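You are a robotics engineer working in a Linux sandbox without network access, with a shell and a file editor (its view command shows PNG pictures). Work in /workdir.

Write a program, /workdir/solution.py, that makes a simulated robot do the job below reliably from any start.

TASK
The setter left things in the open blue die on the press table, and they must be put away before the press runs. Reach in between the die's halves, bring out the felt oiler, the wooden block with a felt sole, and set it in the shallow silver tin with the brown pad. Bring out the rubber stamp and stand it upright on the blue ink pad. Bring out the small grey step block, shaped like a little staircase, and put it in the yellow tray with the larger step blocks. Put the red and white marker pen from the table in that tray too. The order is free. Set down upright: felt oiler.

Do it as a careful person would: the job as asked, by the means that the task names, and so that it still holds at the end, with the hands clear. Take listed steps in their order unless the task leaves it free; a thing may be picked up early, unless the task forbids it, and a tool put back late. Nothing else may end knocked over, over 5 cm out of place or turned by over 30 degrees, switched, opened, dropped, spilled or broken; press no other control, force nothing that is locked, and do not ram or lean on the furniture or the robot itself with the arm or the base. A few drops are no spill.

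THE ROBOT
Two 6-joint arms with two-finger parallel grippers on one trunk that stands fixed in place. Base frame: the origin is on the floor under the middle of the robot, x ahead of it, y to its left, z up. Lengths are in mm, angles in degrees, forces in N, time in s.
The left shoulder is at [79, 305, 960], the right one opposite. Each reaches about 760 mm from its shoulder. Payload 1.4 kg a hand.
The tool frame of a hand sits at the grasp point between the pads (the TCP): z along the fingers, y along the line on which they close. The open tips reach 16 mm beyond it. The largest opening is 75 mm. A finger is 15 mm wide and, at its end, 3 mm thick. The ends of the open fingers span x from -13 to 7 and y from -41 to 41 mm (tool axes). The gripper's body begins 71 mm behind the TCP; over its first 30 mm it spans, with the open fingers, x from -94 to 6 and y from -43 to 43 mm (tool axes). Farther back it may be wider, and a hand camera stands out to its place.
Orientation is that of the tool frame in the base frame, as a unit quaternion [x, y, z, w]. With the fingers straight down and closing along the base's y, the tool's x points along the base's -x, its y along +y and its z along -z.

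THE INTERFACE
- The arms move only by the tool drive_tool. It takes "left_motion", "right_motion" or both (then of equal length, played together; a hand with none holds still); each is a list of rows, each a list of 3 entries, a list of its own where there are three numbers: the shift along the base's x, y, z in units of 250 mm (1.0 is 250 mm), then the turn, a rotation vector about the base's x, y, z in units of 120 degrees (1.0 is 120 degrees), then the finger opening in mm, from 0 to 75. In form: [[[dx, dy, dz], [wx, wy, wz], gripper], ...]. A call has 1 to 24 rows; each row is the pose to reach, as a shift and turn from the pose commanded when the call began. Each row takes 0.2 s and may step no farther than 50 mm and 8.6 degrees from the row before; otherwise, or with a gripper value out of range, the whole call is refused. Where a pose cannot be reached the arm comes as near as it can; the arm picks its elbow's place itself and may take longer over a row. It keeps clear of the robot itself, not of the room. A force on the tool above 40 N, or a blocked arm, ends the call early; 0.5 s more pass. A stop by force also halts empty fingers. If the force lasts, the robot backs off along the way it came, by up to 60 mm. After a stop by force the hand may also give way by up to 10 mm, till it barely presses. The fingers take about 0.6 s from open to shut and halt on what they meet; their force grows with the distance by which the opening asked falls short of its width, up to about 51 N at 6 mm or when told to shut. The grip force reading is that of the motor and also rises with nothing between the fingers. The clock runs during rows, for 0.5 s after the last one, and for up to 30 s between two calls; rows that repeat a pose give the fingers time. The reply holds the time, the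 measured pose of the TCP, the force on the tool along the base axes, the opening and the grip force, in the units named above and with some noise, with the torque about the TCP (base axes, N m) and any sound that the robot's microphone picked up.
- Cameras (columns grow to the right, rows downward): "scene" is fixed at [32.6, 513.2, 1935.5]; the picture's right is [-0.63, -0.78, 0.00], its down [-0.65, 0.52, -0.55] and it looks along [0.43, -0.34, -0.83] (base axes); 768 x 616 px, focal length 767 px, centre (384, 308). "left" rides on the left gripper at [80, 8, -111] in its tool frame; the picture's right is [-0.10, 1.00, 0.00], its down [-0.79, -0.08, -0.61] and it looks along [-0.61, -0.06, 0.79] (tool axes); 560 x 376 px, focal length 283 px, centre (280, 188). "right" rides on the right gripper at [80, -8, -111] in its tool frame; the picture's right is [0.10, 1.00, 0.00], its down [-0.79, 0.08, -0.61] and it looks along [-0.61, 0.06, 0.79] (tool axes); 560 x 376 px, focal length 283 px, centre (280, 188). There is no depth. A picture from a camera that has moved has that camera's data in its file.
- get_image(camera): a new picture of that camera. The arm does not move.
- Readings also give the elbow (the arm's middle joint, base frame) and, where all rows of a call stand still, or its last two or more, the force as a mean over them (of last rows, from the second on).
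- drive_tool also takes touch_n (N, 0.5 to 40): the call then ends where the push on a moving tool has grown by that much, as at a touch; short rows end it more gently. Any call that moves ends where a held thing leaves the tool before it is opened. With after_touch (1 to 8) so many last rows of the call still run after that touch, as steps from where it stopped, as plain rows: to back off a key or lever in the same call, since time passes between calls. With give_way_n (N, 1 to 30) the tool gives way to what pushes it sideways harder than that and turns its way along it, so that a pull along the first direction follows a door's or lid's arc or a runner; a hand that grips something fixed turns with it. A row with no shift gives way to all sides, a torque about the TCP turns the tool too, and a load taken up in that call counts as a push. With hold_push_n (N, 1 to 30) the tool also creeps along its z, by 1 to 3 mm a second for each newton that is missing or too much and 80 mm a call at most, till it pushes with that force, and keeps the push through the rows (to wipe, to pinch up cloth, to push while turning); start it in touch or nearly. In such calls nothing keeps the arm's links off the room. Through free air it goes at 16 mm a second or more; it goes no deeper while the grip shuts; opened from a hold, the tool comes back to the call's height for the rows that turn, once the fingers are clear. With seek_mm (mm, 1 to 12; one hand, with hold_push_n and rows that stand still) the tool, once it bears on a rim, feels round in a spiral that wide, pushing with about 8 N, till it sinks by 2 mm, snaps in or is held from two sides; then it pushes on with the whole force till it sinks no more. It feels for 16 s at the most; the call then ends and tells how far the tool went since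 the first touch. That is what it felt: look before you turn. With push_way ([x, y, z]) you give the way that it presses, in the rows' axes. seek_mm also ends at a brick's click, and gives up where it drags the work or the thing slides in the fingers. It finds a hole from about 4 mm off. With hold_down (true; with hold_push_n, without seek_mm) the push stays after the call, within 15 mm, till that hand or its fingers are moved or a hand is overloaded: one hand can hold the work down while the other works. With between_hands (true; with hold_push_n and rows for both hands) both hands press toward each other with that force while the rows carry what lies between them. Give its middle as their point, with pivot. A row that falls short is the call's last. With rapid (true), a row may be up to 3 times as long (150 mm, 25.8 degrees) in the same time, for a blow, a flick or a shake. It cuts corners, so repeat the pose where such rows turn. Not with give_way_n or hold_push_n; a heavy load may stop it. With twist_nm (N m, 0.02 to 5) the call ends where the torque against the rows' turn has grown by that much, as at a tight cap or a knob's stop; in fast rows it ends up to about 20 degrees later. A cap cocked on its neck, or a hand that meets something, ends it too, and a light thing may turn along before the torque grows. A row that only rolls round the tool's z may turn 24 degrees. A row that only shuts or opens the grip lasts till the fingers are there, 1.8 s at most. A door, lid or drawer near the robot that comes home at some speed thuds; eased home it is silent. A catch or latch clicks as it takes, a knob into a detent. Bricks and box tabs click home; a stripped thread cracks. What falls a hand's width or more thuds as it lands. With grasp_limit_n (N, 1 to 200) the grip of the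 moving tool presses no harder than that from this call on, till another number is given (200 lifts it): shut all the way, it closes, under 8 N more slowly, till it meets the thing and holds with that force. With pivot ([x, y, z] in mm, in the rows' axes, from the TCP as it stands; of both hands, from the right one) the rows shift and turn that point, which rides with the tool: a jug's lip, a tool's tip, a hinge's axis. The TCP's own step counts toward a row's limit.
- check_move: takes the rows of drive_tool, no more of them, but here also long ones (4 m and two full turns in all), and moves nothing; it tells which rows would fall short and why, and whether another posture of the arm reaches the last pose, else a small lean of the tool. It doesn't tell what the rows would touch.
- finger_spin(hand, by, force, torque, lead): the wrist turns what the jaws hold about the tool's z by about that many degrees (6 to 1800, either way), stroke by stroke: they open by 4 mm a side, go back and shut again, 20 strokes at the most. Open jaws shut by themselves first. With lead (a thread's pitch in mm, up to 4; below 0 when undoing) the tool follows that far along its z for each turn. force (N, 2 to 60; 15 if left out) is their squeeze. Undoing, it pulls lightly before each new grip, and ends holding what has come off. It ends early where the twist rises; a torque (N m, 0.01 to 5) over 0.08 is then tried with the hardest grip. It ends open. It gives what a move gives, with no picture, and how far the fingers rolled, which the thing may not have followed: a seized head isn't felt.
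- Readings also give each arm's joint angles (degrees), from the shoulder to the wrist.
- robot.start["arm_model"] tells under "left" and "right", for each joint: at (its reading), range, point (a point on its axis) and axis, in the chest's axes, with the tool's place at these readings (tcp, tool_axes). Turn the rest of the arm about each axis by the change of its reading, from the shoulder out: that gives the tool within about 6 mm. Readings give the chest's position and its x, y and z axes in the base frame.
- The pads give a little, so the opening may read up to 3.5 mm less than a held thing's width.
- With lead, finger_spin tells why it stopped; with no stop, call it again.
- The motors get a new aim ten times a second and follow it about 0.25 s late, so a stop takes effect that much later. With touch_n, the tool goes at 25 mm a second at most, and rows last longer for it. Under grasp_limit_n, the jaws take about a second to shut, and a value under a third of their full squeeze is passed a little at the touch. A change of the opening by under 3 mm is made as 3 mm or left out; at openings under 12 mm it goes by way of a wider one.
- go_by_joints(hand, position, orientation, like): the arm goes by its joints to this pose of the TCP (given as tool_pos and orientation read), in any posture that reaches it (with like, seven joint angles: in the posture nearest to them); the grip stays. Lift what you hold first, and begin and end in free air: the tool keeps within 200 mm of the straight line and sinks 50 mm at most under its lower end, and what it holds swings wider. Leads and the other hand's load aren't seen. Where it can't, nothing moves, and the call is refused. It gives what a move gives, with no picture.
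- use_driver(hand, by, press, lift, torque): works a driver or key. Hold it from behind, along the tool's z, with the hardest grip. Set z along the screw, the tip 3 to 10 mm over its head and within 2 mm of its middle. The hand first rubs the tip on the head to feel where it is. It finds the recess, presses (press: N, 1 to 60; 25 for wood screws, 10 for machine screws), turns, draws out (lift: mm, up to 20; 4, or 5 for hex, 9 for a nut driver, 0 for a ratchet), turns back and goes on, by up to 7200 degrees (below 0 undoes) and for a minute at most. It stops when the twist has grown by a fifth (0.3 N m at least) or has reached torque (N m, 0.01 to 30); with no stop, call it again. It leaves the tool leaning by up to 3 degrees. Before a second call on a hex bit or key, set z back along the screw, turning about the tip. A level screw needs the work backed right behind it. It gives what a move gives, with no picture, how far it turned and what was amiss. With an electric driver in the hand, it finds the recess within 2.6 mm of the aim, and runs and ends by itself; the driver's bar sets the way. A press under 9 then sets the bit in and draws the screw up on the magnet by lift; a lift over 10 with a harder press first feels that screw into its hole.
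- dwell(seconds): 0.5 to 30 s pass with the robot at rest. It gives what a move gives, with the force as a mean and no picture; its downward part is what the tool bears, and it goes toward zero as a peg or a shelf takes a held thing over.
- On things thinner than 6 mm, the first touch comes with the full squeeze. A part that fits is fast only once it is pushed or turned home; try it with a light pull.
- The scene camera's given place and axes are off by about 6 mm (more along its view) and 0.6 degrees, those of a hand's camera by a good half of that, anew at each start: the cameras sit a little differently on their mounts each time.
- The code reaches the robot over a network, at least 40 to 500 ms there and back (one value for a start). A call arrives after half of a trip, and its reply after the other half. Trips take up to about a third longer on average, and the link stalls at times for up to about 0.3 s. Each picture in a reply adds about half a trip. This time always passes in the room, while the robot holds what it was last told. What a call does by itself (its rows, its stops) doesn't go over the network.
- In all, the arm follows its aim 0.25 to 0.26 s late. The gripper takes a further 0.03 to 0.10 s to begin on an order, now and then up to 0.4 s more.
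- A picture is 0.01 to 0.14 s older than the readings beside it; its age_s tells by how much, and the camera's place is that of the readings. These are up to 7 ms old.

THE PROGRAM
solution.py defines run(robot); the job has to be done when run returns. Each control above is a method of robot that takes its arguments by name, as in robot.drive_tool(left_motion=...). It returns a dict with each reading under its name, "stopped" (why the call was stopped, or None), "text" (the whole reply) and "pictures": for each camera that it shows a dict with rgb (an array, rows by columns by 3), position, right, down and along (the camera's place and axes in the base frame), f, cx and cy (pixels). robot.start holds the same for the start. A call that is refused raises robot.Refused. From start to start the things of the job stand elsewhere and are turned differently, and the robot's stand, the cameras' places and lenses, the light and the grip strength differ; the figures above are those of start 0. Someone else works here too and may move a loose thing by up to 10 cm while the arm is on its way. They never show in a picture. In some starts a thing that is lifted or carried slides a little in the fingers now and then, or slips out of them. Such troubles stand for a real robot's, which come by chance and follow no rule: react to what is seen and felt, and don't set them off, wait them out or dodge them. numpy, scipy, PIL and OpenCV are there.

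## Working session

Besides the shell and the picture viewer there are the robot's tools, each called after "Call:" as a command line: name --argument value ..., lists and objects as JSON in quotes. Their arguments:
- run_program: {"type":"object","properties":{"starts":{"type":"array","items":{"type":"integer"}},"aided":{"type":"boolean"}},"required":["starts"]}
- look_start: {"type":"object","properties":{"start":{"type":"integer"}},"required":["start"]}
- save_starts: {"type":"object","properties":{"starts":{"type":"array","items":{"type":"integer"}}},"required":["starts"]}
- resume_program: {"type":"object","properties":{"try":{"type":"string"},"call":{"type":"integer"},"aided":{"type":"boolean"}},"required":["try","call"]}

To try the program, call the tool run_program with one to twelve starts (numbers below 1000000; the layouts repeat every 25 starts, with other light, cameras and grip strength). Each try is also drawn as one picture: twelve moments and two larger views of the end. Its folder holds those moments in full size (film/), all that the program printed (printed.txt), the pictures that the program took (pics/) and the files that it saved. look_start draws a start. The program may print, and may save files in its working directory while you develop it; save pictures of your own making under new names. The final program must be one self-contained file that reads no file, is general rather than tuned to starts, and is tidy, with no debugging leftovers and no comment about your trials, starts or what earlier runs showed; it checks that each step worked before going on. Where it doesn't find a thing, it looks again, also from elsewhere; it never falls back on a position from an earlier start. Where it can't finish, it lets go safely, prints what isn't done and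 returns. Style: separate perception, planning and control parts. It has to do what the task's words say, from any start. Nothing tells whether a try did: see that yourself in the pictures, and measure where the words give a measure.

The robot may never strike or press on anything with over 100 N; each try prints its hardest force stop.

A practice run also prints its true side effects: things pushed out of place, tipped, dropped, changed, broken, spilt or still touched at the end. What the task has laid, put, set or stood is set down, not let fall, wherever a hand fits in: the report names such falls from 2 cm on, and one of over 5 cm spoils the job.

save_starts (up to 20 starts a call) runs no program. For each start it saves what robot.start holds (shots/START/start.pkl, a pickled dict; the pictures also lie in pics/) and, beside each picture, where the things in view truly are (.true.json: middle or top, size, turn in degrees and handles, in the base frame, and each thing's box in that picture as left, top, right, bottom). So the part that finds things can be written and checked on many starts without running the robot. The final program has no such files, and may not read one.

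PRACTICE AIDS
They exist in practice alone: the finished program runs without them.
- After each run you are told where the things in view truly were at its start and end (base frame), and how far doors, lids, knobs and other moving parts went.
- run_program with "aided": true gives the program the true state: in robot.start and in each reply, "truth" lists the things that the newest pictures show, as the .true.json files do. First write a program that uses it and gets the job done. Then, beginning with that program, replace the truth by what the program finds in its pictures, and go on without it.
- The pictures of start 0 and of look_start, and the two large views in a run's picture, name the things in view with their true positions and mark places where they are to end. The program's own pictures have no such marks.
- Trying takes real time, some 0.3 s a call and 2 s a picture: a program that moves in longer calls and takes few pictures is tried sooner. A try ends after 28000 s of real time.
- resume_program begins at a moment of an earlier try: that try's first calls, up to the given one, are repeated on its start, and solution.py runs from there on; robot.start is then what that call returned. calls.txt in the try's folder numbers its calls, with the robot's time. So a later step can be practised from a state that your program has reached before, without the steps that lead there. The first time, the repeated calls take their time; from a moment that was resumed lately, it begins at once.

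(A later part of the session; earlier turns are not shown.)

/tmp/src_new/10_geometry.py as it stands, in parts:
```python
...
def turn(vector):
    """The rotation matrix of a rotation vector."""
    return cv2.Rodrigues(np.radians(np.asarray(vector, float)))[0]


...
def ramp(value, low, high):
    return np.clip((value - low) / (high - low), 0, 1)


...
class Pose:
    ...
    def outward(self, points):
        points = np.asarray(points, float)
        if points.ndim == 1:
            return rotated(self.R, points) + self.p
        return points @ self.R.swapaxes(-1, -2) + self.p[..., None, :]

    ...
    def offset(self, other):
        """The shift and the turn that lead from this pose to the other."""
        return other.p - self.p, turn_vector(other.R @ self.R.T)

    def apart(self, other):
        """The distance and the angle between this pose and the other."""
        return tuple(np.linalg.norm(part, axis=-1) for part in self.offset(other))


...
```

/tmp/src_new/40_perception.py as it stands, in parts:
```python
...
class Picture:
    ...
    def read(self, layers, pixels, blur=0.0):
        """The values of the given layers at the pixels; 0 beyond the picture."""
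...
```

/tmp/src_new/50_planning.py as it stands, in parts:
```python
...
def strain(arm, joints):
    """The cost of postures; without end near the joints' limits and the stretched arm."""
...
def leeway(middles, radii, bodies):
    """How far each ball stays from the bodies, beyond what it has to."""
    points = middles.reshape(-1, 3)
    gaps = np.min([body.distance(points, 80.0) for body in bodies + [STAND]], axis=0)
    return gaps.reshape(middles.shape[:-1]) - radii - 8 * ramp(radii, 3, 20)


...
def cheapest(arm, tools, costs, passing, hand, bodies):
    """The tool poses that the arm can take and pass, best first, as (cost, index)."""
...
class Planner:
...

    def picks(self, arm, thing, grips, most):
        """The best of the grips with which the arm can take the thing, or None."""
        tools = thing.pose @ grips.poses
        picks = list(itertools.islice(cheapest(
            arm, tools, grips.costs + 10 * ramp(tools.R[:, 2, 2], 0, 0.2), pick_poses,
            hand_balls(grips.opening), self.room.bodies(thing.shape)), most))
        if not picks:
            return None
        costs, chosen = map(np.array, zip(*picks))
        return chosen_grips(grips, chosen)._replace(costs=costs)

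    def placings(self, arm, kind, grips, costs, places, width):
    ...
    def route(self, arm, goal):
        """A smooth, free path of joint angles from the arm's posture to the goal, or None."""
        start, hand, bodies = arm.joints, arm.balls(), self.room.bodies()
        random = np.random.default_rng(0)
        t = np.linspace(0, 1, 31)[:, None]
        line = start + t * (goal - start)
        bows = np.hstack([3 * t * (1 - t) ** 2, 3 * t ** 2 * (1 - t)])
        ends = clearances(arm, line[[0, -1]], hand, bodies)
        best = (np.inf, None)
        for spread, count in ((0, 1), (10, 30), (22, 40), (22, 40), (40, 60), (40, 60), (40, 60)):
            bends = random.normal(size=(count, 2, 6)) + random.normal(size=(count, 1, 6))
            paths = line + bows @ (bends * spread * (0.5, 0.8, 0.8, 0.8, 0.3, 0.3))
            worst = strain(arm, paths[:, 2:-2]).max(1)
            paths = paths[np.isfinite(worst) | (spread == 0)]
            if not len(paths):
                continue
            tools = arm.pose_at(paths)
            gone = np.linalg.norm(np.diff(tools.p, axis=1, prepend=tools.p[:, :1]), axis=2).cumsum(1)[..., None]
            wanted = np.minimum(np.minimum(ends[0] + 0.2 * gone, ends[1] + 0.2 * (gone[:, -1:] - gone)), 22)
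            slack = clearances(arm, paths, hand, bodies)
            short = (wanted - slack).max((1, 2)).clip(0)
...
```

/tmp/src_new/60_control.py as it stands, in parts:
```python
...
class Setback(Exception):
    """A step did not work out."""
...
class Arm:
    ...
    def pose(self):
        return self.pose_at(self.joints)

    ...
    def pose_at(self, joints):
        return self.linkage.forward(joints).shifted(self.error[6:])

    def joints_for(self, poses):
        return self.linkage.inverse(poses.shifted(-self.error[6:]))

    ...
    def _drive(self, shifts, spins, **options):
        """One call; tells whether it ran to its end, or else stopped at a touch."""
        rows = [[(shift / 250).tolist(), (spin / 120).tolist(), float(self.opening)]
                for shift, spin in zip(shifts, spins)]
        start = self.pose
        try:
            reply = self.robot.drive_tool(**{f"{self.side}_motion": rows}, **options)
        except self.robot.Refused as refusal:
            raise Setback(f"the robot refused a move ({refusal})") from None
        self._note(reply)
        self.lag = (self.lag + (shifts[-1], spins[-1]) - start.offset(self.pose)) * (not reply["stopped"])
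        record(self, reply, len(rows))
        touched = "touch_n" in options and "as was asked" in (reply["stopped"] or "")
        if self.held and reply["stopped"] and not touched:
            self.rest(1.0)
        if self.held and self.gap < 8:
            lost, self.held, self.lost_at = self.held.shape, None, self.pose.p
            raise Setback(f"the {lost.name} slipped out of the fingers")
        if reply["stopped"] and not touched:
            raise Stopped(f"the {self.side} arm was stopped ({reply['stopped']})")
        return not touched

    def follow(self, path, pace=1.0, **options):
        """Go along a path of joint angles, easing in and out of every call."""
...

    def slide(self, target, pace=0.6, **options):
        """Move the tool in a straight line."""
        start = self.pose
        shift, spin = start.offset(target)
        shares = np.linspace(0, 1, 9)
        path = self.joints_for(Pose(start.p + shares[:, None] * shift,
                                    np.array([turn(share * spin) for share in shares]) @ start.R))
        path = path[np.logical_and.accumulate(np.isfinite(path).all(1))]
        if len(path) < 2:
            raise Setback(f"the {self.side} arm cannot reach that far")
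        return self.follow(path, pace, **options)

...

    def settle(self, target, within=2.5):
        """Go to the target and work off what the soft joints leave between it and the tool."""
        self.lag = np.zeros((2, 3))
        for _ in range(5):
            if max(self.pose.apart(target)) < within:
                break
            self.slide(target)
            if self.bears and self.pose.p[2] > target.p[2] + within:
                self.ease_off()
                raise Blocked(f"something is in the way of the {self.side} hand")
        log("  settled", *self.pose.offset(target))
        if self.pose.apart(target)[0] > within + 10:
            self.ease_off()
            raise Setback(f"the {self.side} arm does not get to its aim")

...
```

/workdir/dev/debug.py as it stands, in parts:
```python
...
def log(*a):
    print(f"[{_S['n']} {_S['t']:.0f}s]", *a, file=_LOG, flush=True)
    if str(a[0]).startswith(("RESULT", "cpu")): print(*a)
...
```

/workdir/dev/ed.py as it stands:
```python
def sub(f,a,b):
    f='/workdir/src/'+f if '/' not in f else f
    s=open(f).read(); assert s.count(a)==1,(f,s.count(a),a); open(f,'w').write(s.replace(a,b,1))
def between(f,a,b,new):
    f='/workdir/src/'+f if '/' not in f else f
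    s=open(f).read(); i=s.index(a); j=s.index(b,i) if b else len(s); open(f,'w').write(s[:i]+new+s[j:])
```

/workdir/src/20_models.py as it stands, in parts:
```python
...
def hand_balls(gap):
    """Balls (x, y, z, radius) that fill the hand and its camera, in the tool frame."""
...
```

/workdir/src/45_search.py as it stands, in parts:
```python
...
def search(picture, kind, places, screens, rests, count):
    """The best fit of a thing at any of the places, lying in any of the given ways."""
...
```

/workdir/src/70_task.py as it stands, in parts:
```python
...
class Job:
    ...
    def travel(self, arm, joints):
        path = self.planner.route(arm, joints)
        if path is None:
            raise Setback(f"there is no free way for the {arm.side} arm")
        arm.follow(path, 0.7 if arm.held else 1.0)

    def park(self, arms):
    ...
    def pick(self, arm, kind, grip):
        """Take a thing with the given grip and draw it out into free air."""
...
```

View /workdir/runs/024_start15/film.png

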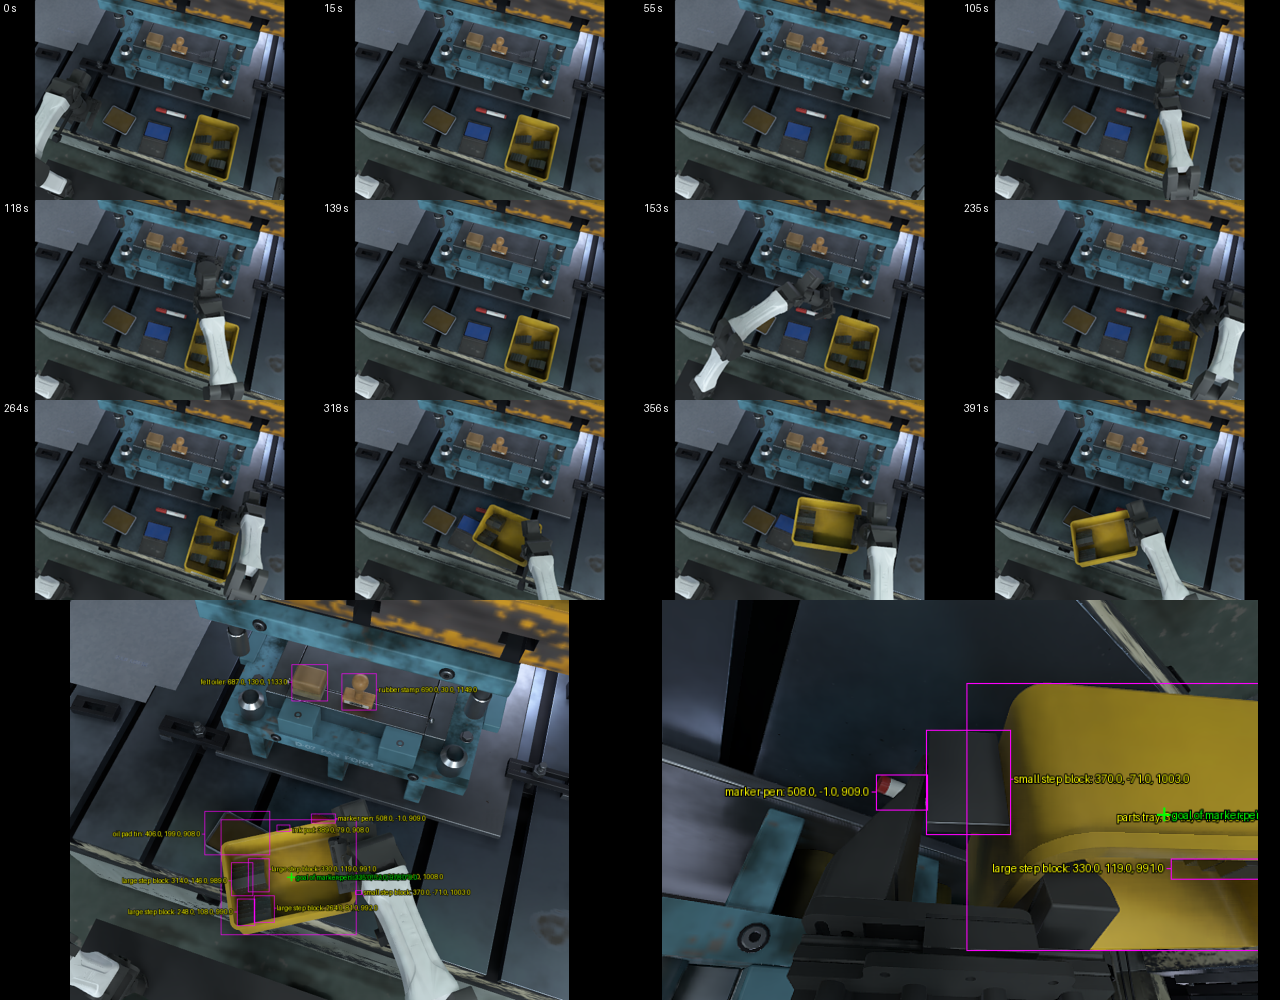

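```bash
cd /workdir; for s in 11 0; do echo == $s; sed -n '/DROP/,$p' runs/024_start$s/log.txt | grep -v "see yellow\|see ink\|see oil\|see marker\|see felt\|see rubber\|    d \|settled" | cut -c1-220 | head -60; done; echo == 4; sed -n '/RESULT small/,$p' runs/024_start4/log.txt | grep -v "see yellow\|see ink\|see oil\|see marker\|see felt\|see small\|large" | cut -c1-220 | head -100
```

```text
== 11
[37 126s] DROP small step block 5 14 [ 548.9 -241.6 1157.1]
[38 134s] SETBACK the small step block slipped out of the fingers
[44 146s]   spot [ 585.  -234.5  900. ] 0.74
[44 146s]   spot [ 536.8 -198.8  900. ] 0.34
[44 146s]   spot [ 561.3 -294.7  900. ] 0.31
[44 146s]   spot [ 309.3 -296.1  900. ] 0.33
[47 160s]   register 0.8 211 [ 0.7  0.2 -0.3  0.9  2.9 -1.5  2.  -7.6  1.2]
[47 160s]   miss small step block 0.0 0.0
[47 160s]   see small step block 0.73 0.77
[47 160s]   view left True err [ 0.7  0.2 -0.4  0.7  2.9 -1.4  2.2 -8.1  1.1] [('tray', [10.0, -9.0, 2.0]), ('stamp', [4.0, -4.0, -0.0]), ('block', [50.0, -43.0, 14.0])]
[52 208s]   register 0.79 285 [ 0.6 -0.1 -0.1  0.2  0.8  0.2  2.7 -4.3  0.4]
[52 208s]   miss small step block 0.3 0.95
[52 208s]   see small step block 0.69 1.0
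[52 208s]   view right True err [-0.3  1.  -0.4  2.8  0.7  0.9 12.9 -5.3  3.1] [('tray', [10.0, -11.0, 2.0]), ('block', [85.0, -2.0, 170.0])]
[55 241s]   register 0.75 246 [ 0.1 -0.  -0.1  0.2  0.   0.   0.  -0.3 -0.7]
[55 241s]   see small step block 0.82 0.25
[55 241s]   view right True err [-0.2  1.  -0.6  3.1  0.7  0.9 12.9 -5.5  2.2] [('stamp', [9.0, -4.0, -0.0])]
[60 262s]   register 0.74 139 [-0.2 -0.  -0.1 -0.2 -0.1  0.1 -0.  -1.5  0.1]
[60 262s]   miss small step block 0.0 0.0
[60 262s]   see small step block 0.75 1.0
[60 262s]   view left True err [ 0.7  0.3 -0.5  0.4  3.1 -1.4  3.6 -8.9  1.2] [('tray', [7.0, -11.0, 2.0]), ('pad', [5.0, -13.0, -1.0]), ('block', [0.0, 2.0, -6.0])]
[66 313s]   register 0.85 249 [ 0.4 -0.  -0.1  0.   0.5  0.1 -0.3 -0.5  0.3]
[66 313s]   miss small step block 0.49 0.37
[66 313s]   see small step block 0.41 0.91
[66 313s]   view right True err [ 0.2  1.  -0.7  3.   1.3  1.  12.3 -6.6  2.4] [('tray', [8.0, -4.0, 2.0])]
[70 350s]   register 0.76 293 [ 0.2  0.   0.1 -0.  -0.1  0.1  0.5  0.   0. ]
[70 350s]   miss small step block 0.0 0.0
[70 350s] cpu 362.568692367 real 1500.1383554935455 MB 194
== 0
[35 129s] DROP small step block 3 14 [ 630.2  138.6 1194. ]
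[36 137s] SETBACK the small step block slipped out of the fingers
[42 149s]   spot [614.4  37.1 900. ] 0.34
[42 149s]   spot [ 707.5  192.5 1108.3] 0.27
[46 163s]   register 0.81 258 [-0.2 -0.2 -0.5 -1.   1.5  0.8 -0.7  3.7 -0.3]
[46 163s]   miss small step block 0.0 0.0
[46 163s]   see small step block 0.98 0.77
[46 163s]   view right True err [-0.2 -0.1 -0.5 -1.1  1.5  0.8 -1.1  3.8 -0.5] [('tray', [14.0, 1.0, 2.0]), ('tin', [11.0, 0.0, 1.0]), ('pen', [14.0, -4.0, 1.0]), ('stamp', [9.0, 0.0, -0.0]), ('block', [14.0, 4.0, 9.0])]
[46 163s] SETBACK no grip brings the small step block to the yellow tray
[50 203s]   spot [614.4  37.1 900. ] 0.33
[50 203s]   spot [ 707.5  192.5 1108.3] 0.26
[53 217s]   register 0.78 220 [-0. -0.  0.  0.  0.  0. -0.  0.  0.]
[53 217s]   miss small step block 0.0 0.0
[53 217s]   see small step block 1.0 0.7
[53 217s]   view right True err [-0.2 -0.1 -0.5 -1.2  1.5  0.8 -1.2  3.7 -0.5] [('tray', [14.0, 0.0, 2.0]), ('tin', [10.0, 4.0, 1.0]), ('block', [14.0, 5.0, 9.0])]
[53 217s] SETBACK no grip brings the small step block to the yellow tray
[57 256s]   spot [614.3  25.1 900. ] 0.35
[57 256s]   spot [ 707.5  192.5 1108.3] 0.26
[60 270s]   register 0.78 300 [ 0.   0.  -0.   0.   0.   0.1 -0.2 -0.4  0.1]
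[60 270s]   miss small step block 0.0 0.0
[60 270s]   see small step block 0.96 0.68
[60 270s]   view right True err [-0.1 -0.  -0.6 -1.2  1.6  0.8 -1.7  3.2 -0.5] [('tray', [14.0, -0.0, 2.0]), ('tin', [6.0, 25.0, 1.0]), ('block', [15.0, 4.0, 9.0])]
[60 270s] SETBACK no grip brings the small step block to the yellow tray
[64 310s]   spot [614.4  37.1 900. ] 0.35
[64 310s]   spot [ 707.5  192.5 1108.3] 0.26
[68 324s]   register 0.53 183 [-0.3 -0.3  0.1 -0.2  0.8  0.1  2.4  2.2 -0. ]
[68 324s]   miss small step block 0.0 0.0
[68 324s]   see small step block 0.87 0.54
[68 324s]   view left True err [-0.4  0.8 -0.   2.9 -0.2 -1.1 15.4  2.3  4. ] [('tray', [13.0, 0.0, 2.0]), ('block', [9.0, -2.0, -0.0])]
[68 324s] SETBACK no grip brings the small step block to the yellow tray
[72 364s]   spot [614.4  37.1 900. ] 0.34
[72 364s]   spot [ 707.5  192.5 1108.3] 0.25
[76 378s]   register 0.79 236 [-0.   0.  -0.1  0.  -0.1  0.1 -0.1  0.1  0.1]
[76 378s]   miss small step block 0.0 0.0
[76 378s]   see small step block 0.99 0.81
[76 378s]   view right True err [-0.2 -0.  -0.6 -1.2  1.5  0.8 -1.8  3.3 -0.5] [('tray', [13.0, -0.0, 2.0]), ('tin', [11.0, 5.0, 1.0]), ('block', [16.0, 3.0, 9.0])]
[76 378s] SETBACK no grip brings the small step block to the yellow tray
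[80 418s]   spot [614.4  37.1 900. ] 0.34
[80 418s]   spot [ 707.5  192.5 1108.3] 0.26
[83 431s]   register 0.8 231 [ 0.  -0.  -0.   0.  -0.   0.  -0.   0.   0.1]
[83 431s] cpu 317.658564007 real 1500.062035560608 MB 199
== 4
[66 277s] RESULT small step block True
[67 286s]     d r 21 [ 105.1 -547.4 1021.3] 7 F [0.  1.  1.8] gap 74.9 
[68 286s]   miss felt oiler 0.0 0.0
[68 286s]   see rubber stamp 0.94 1.0
[68 286s] PLAN rubber stamp 1 right 27.8 [ 416.4 -717.8  900. ] [ 8.  45.6 36.5 13.  97.2  0.6] [-58.5  26.  119.6 -49.9  61.5  -2.7]
[69 310s]     d r 17 [ 407.6 -480.8 1095.1] 38 F [-3.1  1.5 -3.3] gap 68.0 
[70 315s]     d r 17 [ 614.8 -227.1 1195.1] 68 F [-6.2 -2.1 -4.6] gap 68.0 
[70 315s]   settled [ 3.3  3.2 -1.2] [-0.1 -0.9  0.4]
[72 315s]   register 0.5 255 [-0.2 -0.4  0.1  0.8  0.4  0.1 -0.5 -0.2 -1. ]
[72 315s]   see rubber stamp 0.89 1.0
[72 315s]   view right True err [-0.3  0.3  0.5 -0.1  0.3 -7.9  3.7  4.1 -2.4] [('stamp', [8.0, -2.0, -0.0])]
[73 321s]     d r 8 [ 683.1 -218.9 1206.8] 85 F [-1.5 -1.4  0.4] gap 68.0 
[73 321s]   settled [-0.1 -3.6 -4.1] [-0.3  0.3 -0.1]
[74 321s]   register 0.4 243 [ 0.2 -0.1  0.2  0.2  0.1  0.  -0.   0.1  0.6]
[74 321s]   see rubber stamp 0.78 0.3
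[74 321s]   view right False err [-0.3  0.3  0.5 -0.1  0.3 -7.9  3.7  4.1 -2.4] [('stamp', [14.0, -5.0, -0.0])]
[75 325s]     d r 6 [ 718.4 -223.7 1188.2] 86 F [-7.4 -0.8 -3.9] gap 68.0 
[76 327s]     d r 4 [ 716.9 -225.  1187. ] 85 F [-7.1 -1.6 -4.6] gap 68.0 
[76 327s]   settled [-0.8 -0.4  1.6] [ 0.3 -0.3 -0. ]
[77 329s]     d r 6 [ 750.6 -226.1 1157.3] 83 F [-1.3  1.1 -0.9] gap 68.0 
[78 331s]     d r 4 [ 751.6 -226.  1166.5] 85 F [ 1.6  0.2 -1.9] gap 68.0 
[79 333s]     d r 4 [ 751.3 -225.  1163.6] 84 F [ 2.3  0.3 -2.9] gap 68.0 
[80 335s]     d r 4 [ 745.9 -226.5 1179.4] 85 F [ 0.1  0.9 -2.2] gap 68.0 
[81 337s]     d r 4 [ 746.4 -225.6 1182.8] 86 F [-1.3 -0.5 -1. ] gap 68.0 
[81 337s]   settled [  2.6   0.3 -11.4] [-0.2  1.3  0.1]
[81 337s]   grip rubber stamp tool [ 746.4 -225.6 1182.8] true (array([ 740., -220., 1149.]), -90.0, 0) force [-1.3 -0.5 -1. ]
[82 339s]     d r 3 [ 746.5 -224.7 1182.8] 86 F [ 0.9 -0.6 -0.1] gap 29.6 
[82 339s]   gap 29.6 32
[83 342s]     d r 6 [ 747.2 -224.5 1185.1] 87 F [ 1.3  0.  -3.3] gap 29.6 held [ -1.9   5.5 -15.1] z 1154.0 (-90.0, 1)
[83 342s] SETBACK the right arm cannot reach that far
[84 343s]     d r 8 [ 737.1 -224.7 1193.6] 86 F [-2.4 -0.2 -3.5] gap 29.6 held [-22.3   4.9 -18. ] z 1183.0 (-90.0, 3)
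[84 343s]   ! None None ['right hand out of reach, approached as far as the arm can: row 2 (row 2: joint 3 at its end (1 is at the shoulder); short by 6.0 mm and 0.0 degrees)']
[84 343s]   placing 0 31.6 [ 415.9 -327.8  900. ] 0 [ 14.4 -13.  162.4 -54.3 133.9   3.8]
[84 343s] SETBACK there is no free way for the right arm
[85 346s]     d r 8 [ 738.1 -224.6 1194.5] 87 F [ 2.4  0.1 -2.3] gap 29.6 held [ -2.7   5.6 -12.9] z 1164.0 (-90.0, 1)
[85 346s]   ! None None ['right hand out of reach, approached as far as the arm can: row 2 (row 2: joint 3 at its end (1 is at the shoulder); short by 13.0 mm and 0.0 degrees)']
[85 346s]   placing 0 31.6 [ 415.9 -327.8  900. ] 0 [ 14.4 -13.  162.4 -54.3 133.9   3.8]
[85 346s] SETBACK there is no free way for the right arm
[86 349s]     d r 8 [ 735.7 -224.9 1199.6] 87 F [ 2.6  0.  -0.6] gap 29.6 held [ -2.6   4.9 -12.8] z 1169.0 (-90.0, 1)
[86 349s]   ! None None ['right hand out of reach, approached as far as the arm can: row 2 (row 2: joint 3 at its end (1 is at the shoulder); short by 12.0 mm and 0.0 degrees)']
[86 349s]   placing 0 31.6 [ 415.9 -327.8  900. ] 0 [ 14.4 -13.  162.4 -54.3 133.9   3.8]
[86 349s] SETBACK there is no free way for the right arm
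[87 352s]     d r 8 [ 732.6 -225.4 1201.2] 87 F [ 2.1 -0.2 -1.2] gap 29.6 held [ -3.    5.5 -13.5] z 1171.0 (-90.0, 1)
[87 352s]   ! None None ['right hand out of reach, approached as far as the arm can: row 2 (row 2: joint 3 at its end (1 is at the shoulder); short by 13.0 mm and 0.0 degrees)']
[87 352s]   placing 0 31.6 [ 415.9 -327.8  900. ] 0 [ 14.4 -13.  162.4 -54.3 133.9   3.8]
[88 352s] DROP rubber stamp 4 15 [ 699.1 -239.5 1220.7]
[89 359s]     d r 3 [ 698.5 -239.6 1222.4] 84 F [2.5 0.4 1.8] gap 0.0 held [38.1  9.5 11.4] z 1149.0 (-96.0, 0)
[89 359s] SETBACK the rubber stamp slipped out of the fingers
[90 361s]     d r 3 [ 698.5 -239.6 1222.4] 84 F [3.6 0.5 0.7] gap 30.0 
[91 364s]     d r 8 [ 698.7 -239.3 1221.9] 84 F [-2.3 -1.  -2.8] gap 30.0 
[91 364s]   ! stopped in row 8 (right hand): the arm was blocked; the commanded pose is now the measured one None []
[92 367s]     d r 21 [ 685.6 -337.3 1200.6] 77 F [-1.9  0.5 -4.4] gap 30.0 
[92 367s]   ! None None ['right hand out of reach, approached as far as the arm can: row 7 (row 7: the arm is stretched; short by 32.0 mm and 3.0 degrees)']
[93 372s]     d r 21 [ 527.  -359.3 1198.6] 54 F [-1.   0.9 -2.6] gap 30.0 
[93 372s]   ! stopped in row 21 (right hand): the arm was blocked; the commanded pose is now the measured one None []
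[93 372s] SETBACK the right arm was stopped (stopped in row 21 (right hand): the arm was blocked; the commanded pose is now the measured one)
[94 374s]     d r 3 [ 527.1 -358.8 1201.5] 54 F [1.  1.9 3.3] gap 74.9 
[95 378s]     d r 15 [ 359.1 -566.9 1117.5] 31 F [ 3.9 -2.6  3.8] gap 74.9 
[96 383s]     d r 15 [ 101.9 -546.8 1012.4] 4 F [ 1.1 -2.6  1.2] gap 74.9 
[97 383s]   miss rubber stamp 0.0 0.0
[97 383s]   see rubber stamp 0.85 1.0
[97 383s] PLAN rubber stamp 1 right 23.0 [ 416.4 -717.8  900. ] [ 4.2 41.2 39.9 18.9 85.3 -0.8] [-57.7  25.3 115.4 -39.4  62.7  -5.2]
[98 401s]     d r 17 [ 386.3 -489.1 1078.6] 38 F [-2.1  0.2 -0.2] gap 68.0 
[99 406s]     d r 17 [ 597.9 -254.6 1202.2] 72 F [-2.3 -0.5 -1.9] gap 68.0 
[99 406s]   settled [ 1.6  1.3 -1.4] [-0.2  0.   0. ]
[100 406s]   register 0.48 210 [ 0.   0.1 -0.   0.2  0.3  0.4  0.1  0.5  0.5]
[100 406s]   see rubber stamp 0.9 1.0
[100 406s]   view right True err [-0.2  0.4  0.4  0.3  0.7 -7.4  4.   4.9 -1.4] [('stamp', [7.0, -2.0, -0.0])]
[101 411s]     d r 6 [ 661.1 -247.4 1202.8] 80 F [-6.6  0.6 -4. ] gap 68.0 
[101 411s]   settled [0.8 0.  1.6] [-0.1 -0.3 -0.1]
[103 411s]   register 0.37 294 [ 0.3 -0.1  0.1  0.3  0.2  0.1  1.2 -0.3  0.3]
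[103 411s]   see rubber stamp 0.75 0.43
[103 411s]   view right False err [-0.2  0.3  0.3  0.2  0.7 -7.4  4.   4.8 -1.4] [('stamp', [9.0, -4.0, -0.0])]
[104 416s]     d r 6 [ 695.9 -241.7 1193.9] 81 F [-12.2  -1.1  -7.6] gap 68.0 
[105 418s]     d r 4 [ 695.7 -241.8 1172.4] 79 F [8.2 0.6 3.4] gap 68.0 
[106 420s]     d r 5 [ 689.9 -241.8 1186.8] 80 F [5.7 0.9 2.1] gap 68.0 
[106 420s]   settled [0.  0.3 1.2] [-0.1 -0.2  0.1]
[107 423s]     d r 6 [ 717.2 -235.2 1182.7] 82 F [-7.7 -0.6 -4. ] gap 68.0 
[108 425s]     d r 5 [ 720.5 -236.1 1171.3] 80 F [-7.3 -0.1 -4.1] gap 68.0 
[109 427s]     d r 4 [ 722.2 -237.2 1168.5] 80 F [-6.9 -0.5 -3. ] gap 68.0 
[109 427s]   settled [-0.1  0.6 -0.5] [ 0.  -0.1  0.1]
[109 427s]   grip rubber stamp tool [ 722.2 -237.2 1168.5] true (array([ 713., -233., 1149.]), -96.0, 0) force [-6.9 -0.5 -3. ]
[110 430s]     d r 3 [ 723.  -236.  1162.5] 79 F [ 1.1 -0.7  1.4] gap 29.3 
[110 430s]   gap 29.3 32
[111 432s]     d r 6 [ 722.4 -236.3 1163.5] 80 F [-1.3 -0.3 -3. ] gap 29.3 held [ 1.1  6.6 -7.4] z 1150.0 (-95.0, 1)
[112 434s]     d r 5 [ 713.7 -236.9 1195.7] 82 F [-6.3 -0.5 -5.1] gap 29.3 held [ 1.   6.3 -8.4] z 1182.0 (-95.0, 3)
[113 436s]     d r 7 [ 669.2 -241.5 1183.3] 77 F [6.1 0.5 2.7] gap 29.3 held [ 0.3  6.  -8.1] z 1171.0 (-95.0, 2)
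[114 438s]     d r 5 [ 664.8 -247.9 1198.9] 79 F [5.9 0.4 2.8] gap 29.3 held [ 1.6  7.2 -7.6] z 1185.0 (-96.0, 0)
[114 438s]   settled [0.  2.9 1. ] [-0.1 -0.1  0.3]
[114 438s]   placing 0 10.2 [ 416.4 -717.8  900. ] 0 [-57.7  26.1 114.9 -38.7  62.8  -5.6]
[115 446s]     d r 21 [ 599.3 -544.  1182.6] 85 F [ 4.2 -1.7  1.4] gap 29.3 held [ 1.5  5.4 -6.9] z 1168.0 (-116.0, 7)
[116 451s]     d r 21 [ 415.6 -717.5 1018.9] 80 F [ 1.9 -0.9  0.8] gap 29.3 held [ 3.   6.4 -4.3] z 1003.0 (-134.0, 2)
[116 451s]   settled [  1.7  -0.8 -11.4] [-0.2  0.9 -0. ]
[117 451s]   grip 0.77 0.95 [-0.6 -0.8 -2.4] [4.1 0.4 0.1]
[117 451s]   register 0.43 291 [ 0.3  0.9 -0.6  1.4 -0.3  1.9  0.2 -2.9 -0.1]
[117 451s]   view right False err [-0.2  0.3  0.3  0.2  0.7 -7.4  4.   4.8 -1.4] []
[118 451s]   placing 0 10.6 [ 416.4 -717.8  900. ] 0 [-57.5  25.8 111.5 -30.5  63.2  -7. ]
[119 460s]     d r 5 [ 415.  -719.8 1008. ] 76 F [-2.6  4.9 -0.7] gap 29.3 held [ 4.9  5.5 -4.4] z 993.0 (-134.0, 3)
[119 460s]   settled [ 2.5  0.5 -2.9] [ 1.   0.6 -0.2]
[120 462s]     d r 7 [ 417.1 -721.7  966.6] 75 F [-0.1 -1.3  1.7] gap 29.3 held [ 5.8  4.7 -5. ] z 951.0 (-135.0, 4)
```

```bash
cd /workdir; python - <<'E'
import glob,re,numpy as np
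rows=[]
for f in sorted(glob.glob('runs/02[0-4]*/log.txt')):
    L=open(f).read().split('\n')
    for i,l in enumerate(L):
        m=re.search(r'\]   grip (small step block|felt oiler|rubber stamp) tool \[\s*([-\d.]+)\s+([-\d.]+)\s+([-\d.]+)',l)
        if m and 'settled' in L[i-1]:
            e=np.array(re.search(r'settled \[([^]]*)\]',L[i-1])[1].split(),float)
            n=0
            while ' d ' in L[i-2-n]: n+=1
            rows.append((f.split('/')[1],m[1],float(m[4])>1050,n,e))
for k in ('small step block','felt oiler','rubber stamp'):
  for die in (1,0):
    R=[r for r in rows if r[1]==k and r[2]==die]
    if R:
        d=np.array([np.linalg.norm(r[4]) for r in R]); print(k,die,len(R),np.percentile(d,[50,80,90,100]).round(1),np.bincount([r[3] for r in R]),[(r[0],r[4].tolist()) for r in R if np.linalg.norm(r[4])>4])
E
grep -B7 -A3 "no free way" runs/023_start242/log.txt runs/020_start119/log.txt | cut -d- -f3- | cut -c1-200
```

```text
small step block 1 43 [1.7 2.1 2.4 7.1] [ 0 10 17  9  3  4] [('020_start119', [-0.8, 0.7, 4.4]), ('021_start203', [-1.1, -1.2, 6.9])]
small step block 0 2 [1.1 1.3 1.4 1.5] [0 0 2] []
felt oiler 1 27 [ 1.8  2.4  2.4 10. ] [0 6 5 7 5 4] [('022_start233', [-2.5, -0.2, 9.7]), ('023_start236', [-0.7, -0.9, 5.2])]
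felt oiler 0 24 [1.6 2.1 2.3 2.8] [0 8 8 3 2 3] []
rubber stamp 1 29 [ 1.9  2.3  4.3 11.9] [0 8 3 7 5 6] [('020_start130', [-2.1, 0.5, 11.7]), ('023_start235', [-1.8, 0.6, 7.3]), ('024_start4', [2.6, 0.3, -11.4])]
rubber stamp 0 29 [1.6 2.1 2.6 4.1] [ 0  6 13  5  2  3] [('020_start130', [-0.8, -1.0, -3.9]), ('024_start246', [-0.6, -0.7, 4.0])]
2.   1.9 -0.3] gap 70.0 
3.1] [-0.4 -0.2  0.6]
0.4 -0.2  0.6  0.2 -2.4  2.3  0.1]



0.1  -1.6  -3.4   0.7   1.5 -14.1   5.7  -3.8] [('oiler', [693.0, 274.0, 1133.0]), ('stamp', [697.0, 174.0, 1149.0]), ('block', [708.0, 63.0, 1125.0])]
runs/023_start242/log.txt:[13 67s] SETBACK there is no free way for the left arm

35.8 917.3] [ 27.5  49.9  42.8  -2.8 118.1  -0. ] [ 50.1  26.7  84.9  33.9 111.6  28.1]
2.3  2.3 -3.3] gap 62.0 

1.1  1.7] gap 70.0 
2.6 -6.3] [-0.1  1.3 -0.4]
0.2  0.1 -0.  -0.  -0.2  0.3 -0.9 -1.1  0.2]



0.4  -0.6  -4.4   0.9   1.3 -16.9   4.3  -3.2] [('oiler', [700.0, 281.0, 1133.0]), ('stamp', [696.0, 176.0, 1149.0]), ('block', [699.0, 64.0, 1125.0])]
runs/023_start242/log.txt:[20 81s] SETBACK there is no free way for the left arm
2.1  1.4 -0.7] gap 74.9 
35.8 917.3] [ 27.7  50.9  40.7  -1.6 119.1  -0. ] [ 49.5  28.3  83.4  33.6 111.3  27.6]
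0.6 -1.3] gap 70.0 

4.6 -4.5 -3.6] gap 70.0 
0.2 -0.5  0.2]
0.1 -0.  -1.8  1.2  2.  -6.4  0.1 -1.7]



0.   0.1 -2.   1.4  2.1 -7.1 -0.1 -2. ] [('oiler', [690.0, 236.0, 1133.0]), ('stamp', [693.0, 135.0, 1149.0]), ('block', [692.0, 23.0, 1127.0])]
runs/020_start119/log.txt:[16 89s] SETBACK there is no free way for the right arm
3.3 -3.2 -1.5] gap 75.0 
110.2  917.3] [ 33.2  47.7  47.6  -5.3 124.    0. ] [ 50.2  35.7  73.   38.5  65.7 -32.5]
404.4 1072.4] 48 F [ 3.2  0.4 -0.2] gap 75.0 
```

```bash
cd /workdir; sed -n '/^\[9 /,/^\[28 /p' runs/023_start242/log.txt | cut -c1-200; for r in 020_start130:stamp 022_start233:oiler 023_start235:stamp 021_start203:block; do grep -m1 -B9 "   grip [a-z ]*${r#*:} tool" runs/${r%:*}/log.txt | cut -c1-150; echo; done
```

```text
[9 46s]     d l 18 [ 389.2  435.6 1094.4] 32 F [0.5 0.8 0.2] gap 74.9 
[10 50s]     d l 18 [ 541.4  134.4 1190.7] 60 F [-2.2  1.6 -0.1] gap 74.9 
[10 50s]   settled [ 3.6 -4.9  1. ] [ 0.  -0.2 -0.2]
[11 50s]   register 0.64 265 [ 0.6 -1.8 -0.9 -2.3 -0.3  1.1 -8.3  0.2 -2.4]
[11 50s]   see felt oiler 0.92 0.43
[11 50s]   see rubber stamp 0.91 1.0
[11 50s]   miss small step block 0.0 0.0
[11 50s]   see small step block 0.95 1.0
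[11 50s]   view left True err [  0.6  -1.7  -0.7  -2.9  -0.2   1.3 -10.4   0.3  -3.4] [('oiler', [697.0, 277.0, 1133.0]), ('stamp', [700.0, 174.0, 1149.0]), ('block', [697.0, 61.0, 1125.0])]
[11 50s] PLAN small step block 0 left 53.2 [386.3 -35.8 917.3] [ 27.2  47.8  43.4   2.2 116.4   1.5] [ 49.2  28.7  81.5  37.8 109.7  28.3]
[12 67s]     d l 8 [ 569.    54.  1173.7] 68 F [-2.   1.9 -0.3] gap 70.0 
[12 67s]   settled [ 0.8  0.4 -3.1] [-0.4 -0.2  0.6]
[13 67s]   register 0.75 266 [ 0.5  1.  -0.4 -0.2  0.6  0.2 -2.4  2.3  0.1]
[13 67s]   see felt oiler 1.01 0.47
[13 67s]   see rubber stamp 0.9 1.0
[13 67s]   see small step block 0.84 1.0
[13 67s]   view left True err [  1.4  -0.1  -1.6  -3.4   0.7   1.5 -14.1   5.7  -3.8] [('oiler', [693.0, 274.0, 1133.0]), ('stamp', [697.0, 174.0, 1149.0]), ('block', [708.0, 63.0, 1125.0])]
[13 67s] SETBACK there is no free way for the left arm
[14 69s]     d l 3 [ 569.1   49.1 1167.5] 69 F [0.3 0.6 0.8] gap 74.9 
[14 69s] PLAN small step block 0 left 58.9 [386.3 -35.8 917.3] [ 27.5  49.9  42.8  -2.8 118.1  -0. ] [ 50.1  26.7  84.9  33.9 111.6  28.1]
[15 74s]     d l 6 [ 578.3   53.8 1137.3] 76 F [-2.3  2.3 -3.3] gap 62.0 
[16 75s]     d l 5 [ 575.8   55.1 1170.2] 79 F [ 1.1  0.6 -1.7] gap 62.0 
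[16 75s]   settled [-1.1  0.1 -7.9] [ 0.7  0.9 -0.1]
[17 75s]   register 0.71 291 [ 0.1 -0.4  0.8 -0.7  0.3 -0.4 -1.5 -0.5  0.8]
[17 75s]   see felt oiler 0.99 0.42
[17 75s]   see rubber stamp 0.92 1.0
[17 75s]   see small step block 0.83 1.0
[17 75s]   view left True err [  1.6  -0.5  -0.5  -4.4   1.1   1.  -15.9   5.   -3.1] [('oiler', [691.0, 276.0, 1133.0]), ('stamp', [695.0, 175.0, 1149.0]), ('block', [685.0, 64.0, 1125.0])]
[17 75s] SETBACK the small step block lies otherwise than was planned for
[18 77s]     d l 3 [ 572.2   54.8 1177.8] 80 F [-2.   0.8 -1.6] gap 74.9 
[18 77s] PLAN small step block 0 left 50.2 [386.3 -35.8 917.3] [ 28.2  46.7  45.4   1.4 118.7   1.6] [ 49.1  30.4  79.   38.6 109.6  28.2]
[19 81s]     d l 6 [ 555.6   56.4 1176.9] 69 F [ 2.3 -1.1  1.7] gap 70.0 
[19 81s]   settled [ 2.5 -2.6 -6.3] [-0.1  1.3 -0.4]
[20 81s]   register 0.78 269 [-0.2  0.1 -0.  -0.  -0.2  0.3 -0.9 -1.1  0.2]
[20 81s]   see felt oiler 0.99 0.66
[20 81s]   see rubber stamp 0.94 1.0
[20 81s]   see small step block 0.82 1.0
[20 81s]   view left True err [  1.4  -0.4  -0.6  -4.4   0.9   1.3 -16.9   4.3  -3.2] [('oiler', [700.0, 281.0, 1133.0]), ('stamp', [696.0, 176.0, 1149.0]), ('block', [699.0, 64.0, 1125.0])]
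[20 81s] SETBACK there is no free way for the left arm
[21 83s]     d l 3 [ 555.4   56.  1175.5] 69 F [-2.1  1.4 -0.7] gap 74.9 
[21 83s] PLAN small step block 0 left 59.3 [386.3 -35.8 917.3] [ 27.7  50.9  40.7  -1.6 119.1  -0. ] [ 49.5  28.3  83.4  33.6 111.3  27.6]
[22 88s]     d l 6 [ 575.2   48.8 1153.1] 78 F [ 1.9 -0.6 -1.3] gap 70.0 
[22 88s]   settled [-2.4  3.2 11.2] [-0.3 -1.5  0.4]
[23 88s]   register 0.77 251 [-0.2  0.1 -0.2  0.  -0.1 -0.3 -0.4 -0.7 -0.1]
[23 88s]   see felt oiler 0.99 0.44
[23 88s]   see rubber stamp 0.88 1.0
[23 88s]   see small step block 0.85 1.0
[23 88s]   view left True err [  1.3  -0.4  -0.5  -4.7   0.8   0.9 -17.6   3.7  -3.3] [('oiler', [694.0, 277.0, 1133.0]), ('stamp', [695.0, 175.0, 1149.0]), ('block', [687.0, 64.0, 1125.0])]
[24 91s]     d l 5 [ 614.2   53.9 1180.6] 81 F [ 0.5 -1.1  2.2] gap 70.0 
[25 92s]     d l 5 [ 620.5   53.2 1157.5] 79 F [-0.4 -1.   2.4] gap 70.0 
[25 92s]   settled [-0.   0.5  0.8] [-0.1  0.1  0. ]
[26 92s]   register 0.79 270 [ 0.1  0.  -0.   0.1 -0.   0.  -0.4  0.2  0. ]
[26 92s]   see felt oiler 0.57 0.07
[26 92s]   see rubber stamp 0.9 1.0
[26 92s]   see small step block 0.84 1.0
[26 92s]   view left True err [  1.3  -0.1  -0.8  -4.7   0.7   0.9 -19.9   4.1  -3.2] [('stamp', [695.0, 175.0, 1149.0]), ('block', [684.0, 64.0, 1125.0])]
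[27 95s]     d l 5 [ 644.1   53.5 1146.4] 84 F [ 0.1 -0.7  1.4] gap 70.0 
[27 95s]   settled [0.3 1.2 0.2] [-0.1 -0.3  0.2]
[28 97s]     d l 6 [ 676.5   56.  1129.5] 89 F [-4.2  1.3  0.1] gap 70.0 
[143 384s]   view left True err [  0.6   0.3  -0.2  -1.5   1.    1.4  -4.9 -14.6  -0.3] [('stamp', [759.0, 261.0, 1149.0])]
[144 386s]     d l 6 [ 720.7  261.  1186.9] 88 F [-7.2 -0.6 -4. ] gap 68.5 
[144 386s]   settled [0.3 0.9 0.1] [-0.3  0.7  0.2]
[145 388s]     d l 6 [ 756.1  260.9 1161.4] 86 F [ 2.7 -0.4  0.8] gap 68.5 
[146 390s]     d l 4 [ 752.3  261.1 1188.3] 90 F [-4.1  0.2  0.1] gap 68.5 
[147 392s]     d l 5 [ 758.1  261.8 1148.1] 85 F [-3.6 -0.3 -1.4] gap 68.5 
[148 393s]     d l 5 [ 753.   262.1 1177. ] 88 F [-2.3  0.6  0.1] gap 68.5 
[149 395s]     d l 4 [ 756.   260.7 1159.6] 87 F [-1.4 -0.7 -2.6] gap 68.5 
[149 395s]   settled [-2.1  0.5 11.7] [ 0.  -1.   0.3]
[149 395s]   grip rubber stamp tool [ 756.   260.7 1159.6] true None force [-1.4 -0.7 -2.6]

[89 260s]   see felt oiler 0.71 1.0
[89 260s]   see rubber stamp 0.87 0.88
[89 260s]   view right True err [ 0.8 -0.2  0.9  2.   2.4 -1.7  1.7  7.6  0. ] [('oiler', [734.0, -116.0, 1133.0]), ('stamp', [736.0, -219.0, 1149.0])
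[90 263s]     d r 6 [ 695.1 -115.6 1159.1] 82 F [-3.2 -0.8 -0.9] gap 75.0 
[91 265s]     d r 4 [ 697.2 -116.5 1159.8] 82 F [-6.4 -2.1 -2.7] gap 75.0 
[91 265s]   settled [-0.6 -0.5  0.8] [ 0.2  0.2 -0.2]
[92 267s]     d r 6 [ 728.  -117.4 1145.2] 85 F [-8.  -3.  -3.3] gap 75.0 
[93 268s]     d r 4 [ 730.8 -116.9 1145.1] 86 F [-8.3 -2.6 -2.1] gap 75.0 
[93 268s]   settled [-1.4  0.9 -1.7] [-0.1  0.5  0.5]
[93 268s]   grip felt oiler tool [ 730.8 -116.9 1145.1] true None force [-8.3 -2.6 -2.1]

[175 486s]     d r 6 [ 708.  -228.7 1183.2] 85 F [-7.8 -1.4 -3.4] gap 68.2 
[176 488s]     d r 4 [ 708.3 -229.1 1188.7] 85 F [-6.2 -0.9 -3.6] gap 68.2 
[176 488s]   settled [-1.2 -0.9 -0.1] [0.1 0.2 0.1]
[177 490s]     d r 6 [ 739.9 -230.2 1176.9] 86 F [-8.6 -0.8 -3.8] gap 68.2 
[178 492s]     d r 4 [ 741.3 -229.4 1168. ] 85 F [1.2 0.1 1. ] gap 68.2 
[179 493s]     d r 4 [ 741.2 -229.8 1167.6] 84 F [-1.2  0.1  0. ] gap 68.2 
[180 495s]     d r 4 [ 742.3 -230.6 1163.8] 84 F [7.4 2.  2.1] gap 68.2 
[181 496s]     d r 4 [ 741.7 -230.7 1164.2] 84 F [-0.2  0.6 -2. ] gap 68.2 
[181 496s]   settled [-1.8  0.6  7.3] [ 0.  -0.8  0. ]
[181 496s]   grip rubber stamp tool [ 741.7 -230.7 1164.2] true None force [-0.2  0.6 -2. ]

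[26 94s]     d r 4 [ 649.9    5.6 1152.9] 85 F [-2.5 -1.7 -1.6] gap 69.9 
[27 96s]     d r 4 [ 649.1    7.2 1147.6] 84 F [6.5 4.4 2.7] gap 69.9 
[27 96s]   settled [ 0.8 -0.4  0.7] [-0.1 -0.1 -0. ]
[28 97s]     d r 6 [ 677.6    4.4 1141.2] 90 F [-6.6 -3.6 -1.7] gap 69.9 
[29 99s]     d r 4 [ 683.1    7.  1140.2] 91 F [2.  1.8 1.1] gap 69.9 
[30 100s]     d r 4 [ 684.6    6.4 1131.9] 90 F [1.1 2.  1.6] gap 69.9 
[31 101s]     d r 4 [ 684.     7.4 1130.8] 90 F [3.  2.1 1. ] gap 69.9 
[32 103s]     d r 4 [ 684.     7.4 1127.1] 90 F [7.  6.6 1.6] gap 69.9 
[32 103s]   settled [-1.1 -1.2  6.9] [ 0.5 -0.4 -0. ]
[32 103s]   grip small step block tool [ 684.     7.4 1127.1] true None force [7.  6.6 1.6]
```

```bash
cd /workdir/dev; export OMP_NUM_THREADS=1 OPENBLAS_NUM_THREADS=1; grep -h "out of reach" ../runs/02*/log.txt | sed 's/.*\[.\(left\|right\) hand/hand/' | sed 's/[0-9.]\+/N/g' | sort | uniq -c; grep -l "out of reach" ../runs/02*/log.txt | wc -l;  python - <<'E'
from ed import *
between('50_planning.py','    def picks(self','        if not picks:','''    def picks(self, arm, thing, grips, most):
        """The best of the grips with which the arm can take the thing and nothing else, or None."""
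        def shuts_freely(pick):
            hand = np.vstack([hand_balls(gap) for gap in np.linspace(grips.widths[pick[1]], grips.opening, 3)])
            return leeway(tools[pick[1]].outward(hand[:, :3]), hand[:, 3], bodies).min() > -1

        tools, bodies = thing.pose @ grips.poses, self.room.bodies(thing.shape)
        ranked = cheapest(arm, tools, grips.costs + 10 * ramp(tools.R[:, 2, 2], 0, 0.2), pick_poses,
                          hand_balls(grips.opening), bodies)
        picks = list(itertools.islice(filter(shuts_freely, ranked), most))
''')
sub('50_planning.py','''        best = (np.inf, None)
''','''        best, first = (np.inf, None), 2 if np.isfinite(strain(arm, start)) else 9
''')
sub('50_planning.py','strain(arm, paths[:, 2:-2])','strain(arm, paths[:, first:-2])')
sub('60_control.py','''        self.lag = (self.lag + (shifts[-1], spins[-1]) - start.offset(self.pose)) * (not reply["stopped"])
''','''        whole = not reply["stopped"] and "out of reach" not in reply["text"]
        self.lag = (self.lag + (shifts[-1], spins[-1]) - start.offset(self.pose)) * whole
''')
between('60_control.py','    def slide(self','        path = self.joints_for(','''    def slide(self, target, pace=0.6, share=1.0, **options):
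        """Move the tool in a straight line, by a share of the way to the target."""
        start = self.pose
        shift, spin = start.offset(target)
        shares = np.linspace(0, share, 9)
''')
sub('60_control.py','np.array([turn(share * spin) for share in shares])','np.array([turn(each * spin) for each in shares])')
between('60_control.py','    def settle(self','            if self.bears and','''    def settle(self, target, within=2.5):
        """Go to the target and work off what the soft joints leave; after an overshoot, in smaller steps."""
        self.lag, share = np.zeros((2, 3)), 1.0
        for _ in range(7):
            if max(self.pose.apart(target)) < within:
                break
            way = target.p - self.pose.p
            self.slide(target, share=share)
            if (self.pose.p - target.p) @ way > 0.6 * way @ way:
                share = max(0.6 * share, 0.35)
''')
E
sed -n '/def slide/,/def lift/p' ../src/60_control.py; timeout 500 python dr.py BLOCK 8
```

```text
     10 hand out of reach, approached as far as the arm can: row N (row N: joint N at its end (N is at the shoulder); short by N mm and N degrees)']
      1 hand out of reach, approached as far as the arm can: row N (row N: the arm can't take that pose from this posture; short by N mm and N degrees)"]
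      1 hand out of reach, approached as far as the arm can: row N (row N: the arm is stretched; short by N mm and N degrees)']
4
    def slide(self, target, pace=0.6, share=1.0, **options):
        """Move the tool in a straight line, by a share of the way to the target."""
        start = self.pose
        shift, spin = start.offset(target)
        shares = np.linspace(0, share, 9)
        path = self.joints_for(Pose(start.p + shares[:, None] * shift,
                                    np.array([turn(each * spin) for each in shares]) @ start.R))
        path = path[np.logical_and.accumulate(np.isfinite(path).all(1))]
        if len(path) < 2:
            raise Setback(f"the {self.side} arm cannot reach that far")
        return self.follow(path, pace, **options)

    def ease_off(self):
        """Take back the part of the command that the tool has not followed."""
        rows = np.clip((np.linalg.norm(self.lag, axis=1) / (8, 2)).max(), 2, self.MOST_ROWS)
        shares = np.r_[np.linspace(0, 1, int(rows) + 1)[1:], 1][:, None]
        self._drive(shares * -self.lag[0], shares * -self.lag[1])

    def settle(self, target, within=2.5):
        """Go to the target and work off what the soft joints leave; after an overshoot, in smaller steps."""
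        self.lag, share = np.zeros((2, 3)), 1.0
        for _ in range(7):
            if max(self.pose.apart(target)) < within:
                break
            way = target.p - self.pose.p
            self.slide(target, share=share)
            if (self.pose.p - target.p) @ way > 0.6 * way @ way:
                share = max(0.6 * share, 0.35)
            if self.bears and self.pose.p[2] > target.p[2] + within:
                self.ease_off()
                raise Blocked(f"something is in the way of the {self.side} hand")
        log("  settled", *self.pose.offset(target))
        if self.pose.apart(target)[0] > within + 10:
            self.ease_off()
            raise Setback(f"the {self.side} arm does not get to its aim")

    def lift(self, height):
0 [650. 280. 900.] [450.  50. 900.] 11111121
1 [650. 280. 900.] [450.  50. 900.] 91292212
2 [600. 130. 900.] [ 400. -100.  900.] 21129222
3 [600. 130. 900.] [ 393. -103.  900.] 19219929
4 [ 650. -220.  900.] [ 443. -469.  900.] 21101110
5 [650. 280. 900.] [450.  50. 900.] 11122921
7 [ 650. -220.  900.] [ 450. -450.  900.] 21111221
8 [ 650. -220.  900.] [ 441. -465.  900.] 12101121
9 [ 650. -220.  900.] [ 450. -450.  900.] 12201221
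10 [ 650. -220.  900.] [ 450. -450.  900.] 22121199
11 [600. -70. 900.] [ 410. -263.  900.] 99992999
12 [600. 130. 900.] [ 400. -100.  900.] 21229119
13 [ 650. -220.  900.] [ 450. -450.  900.] 92111922
14 [600. 130. 900.] [411. -47. 900.] 99999299
15 [600.  30. 900.] [ 400. -200.  900.] 92299922
16 [600. 130. 900.] [ 400. -100.  900.] 29211129
17 [600. 180. 900.] [400. -50. 900.] 02221232
18 [600.  80. 900.] [ 400. -150.  900.] 12112192
19 [600. 130. 900.] [ 400. -100.  900.] 31322122
20 [650. 280. 900.] [450.  50. 900.] 22192291
21 [600. -70. 900.] [ 400. -300.  900.] 11121921
22 [600. -70. 900.] [ 405. -327.  900.] 11112101
23 [650. 280. 900.] [450.  50. 900.] 91190192
24 [600. 130. 900.] [ 400. -100.  900.] 91929222
[0.  0.4 0.3 0.  0.  0.  0.  0.  0.  0.2]
```

```bash
cd /workdir/dev; export OMP_NUM_THREADS=1 OPENBLAS_NUM_THREADS=1; python - <<'E'
from ed import *
sub('60_control.py','''"""One call; tells whether it ran to its end, or else stopped at a touch."""''','''"""One call; tells whether it ran to its end, and not just to a touch or the end of the arm's reach."""''')
sub('60_control.py','''        return not touched
''','''        return whole
''')
sub('70_task.py','''        arm.follow(path, 0.7 if arm.held else 1.0)
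''','''        if not arm.follow(path, 0.7 if arm.held else 1.0) and arm.pose.apart(arm.pose_at(joints))[0] > 30:
            raise Setback(f"the {arm.side} arm does not get to its aim")
''')
E
bash mk.sh; rm -rf /tmp/src_025; cp -r ../src /tmp/src_025
```

```text
(no output)
```

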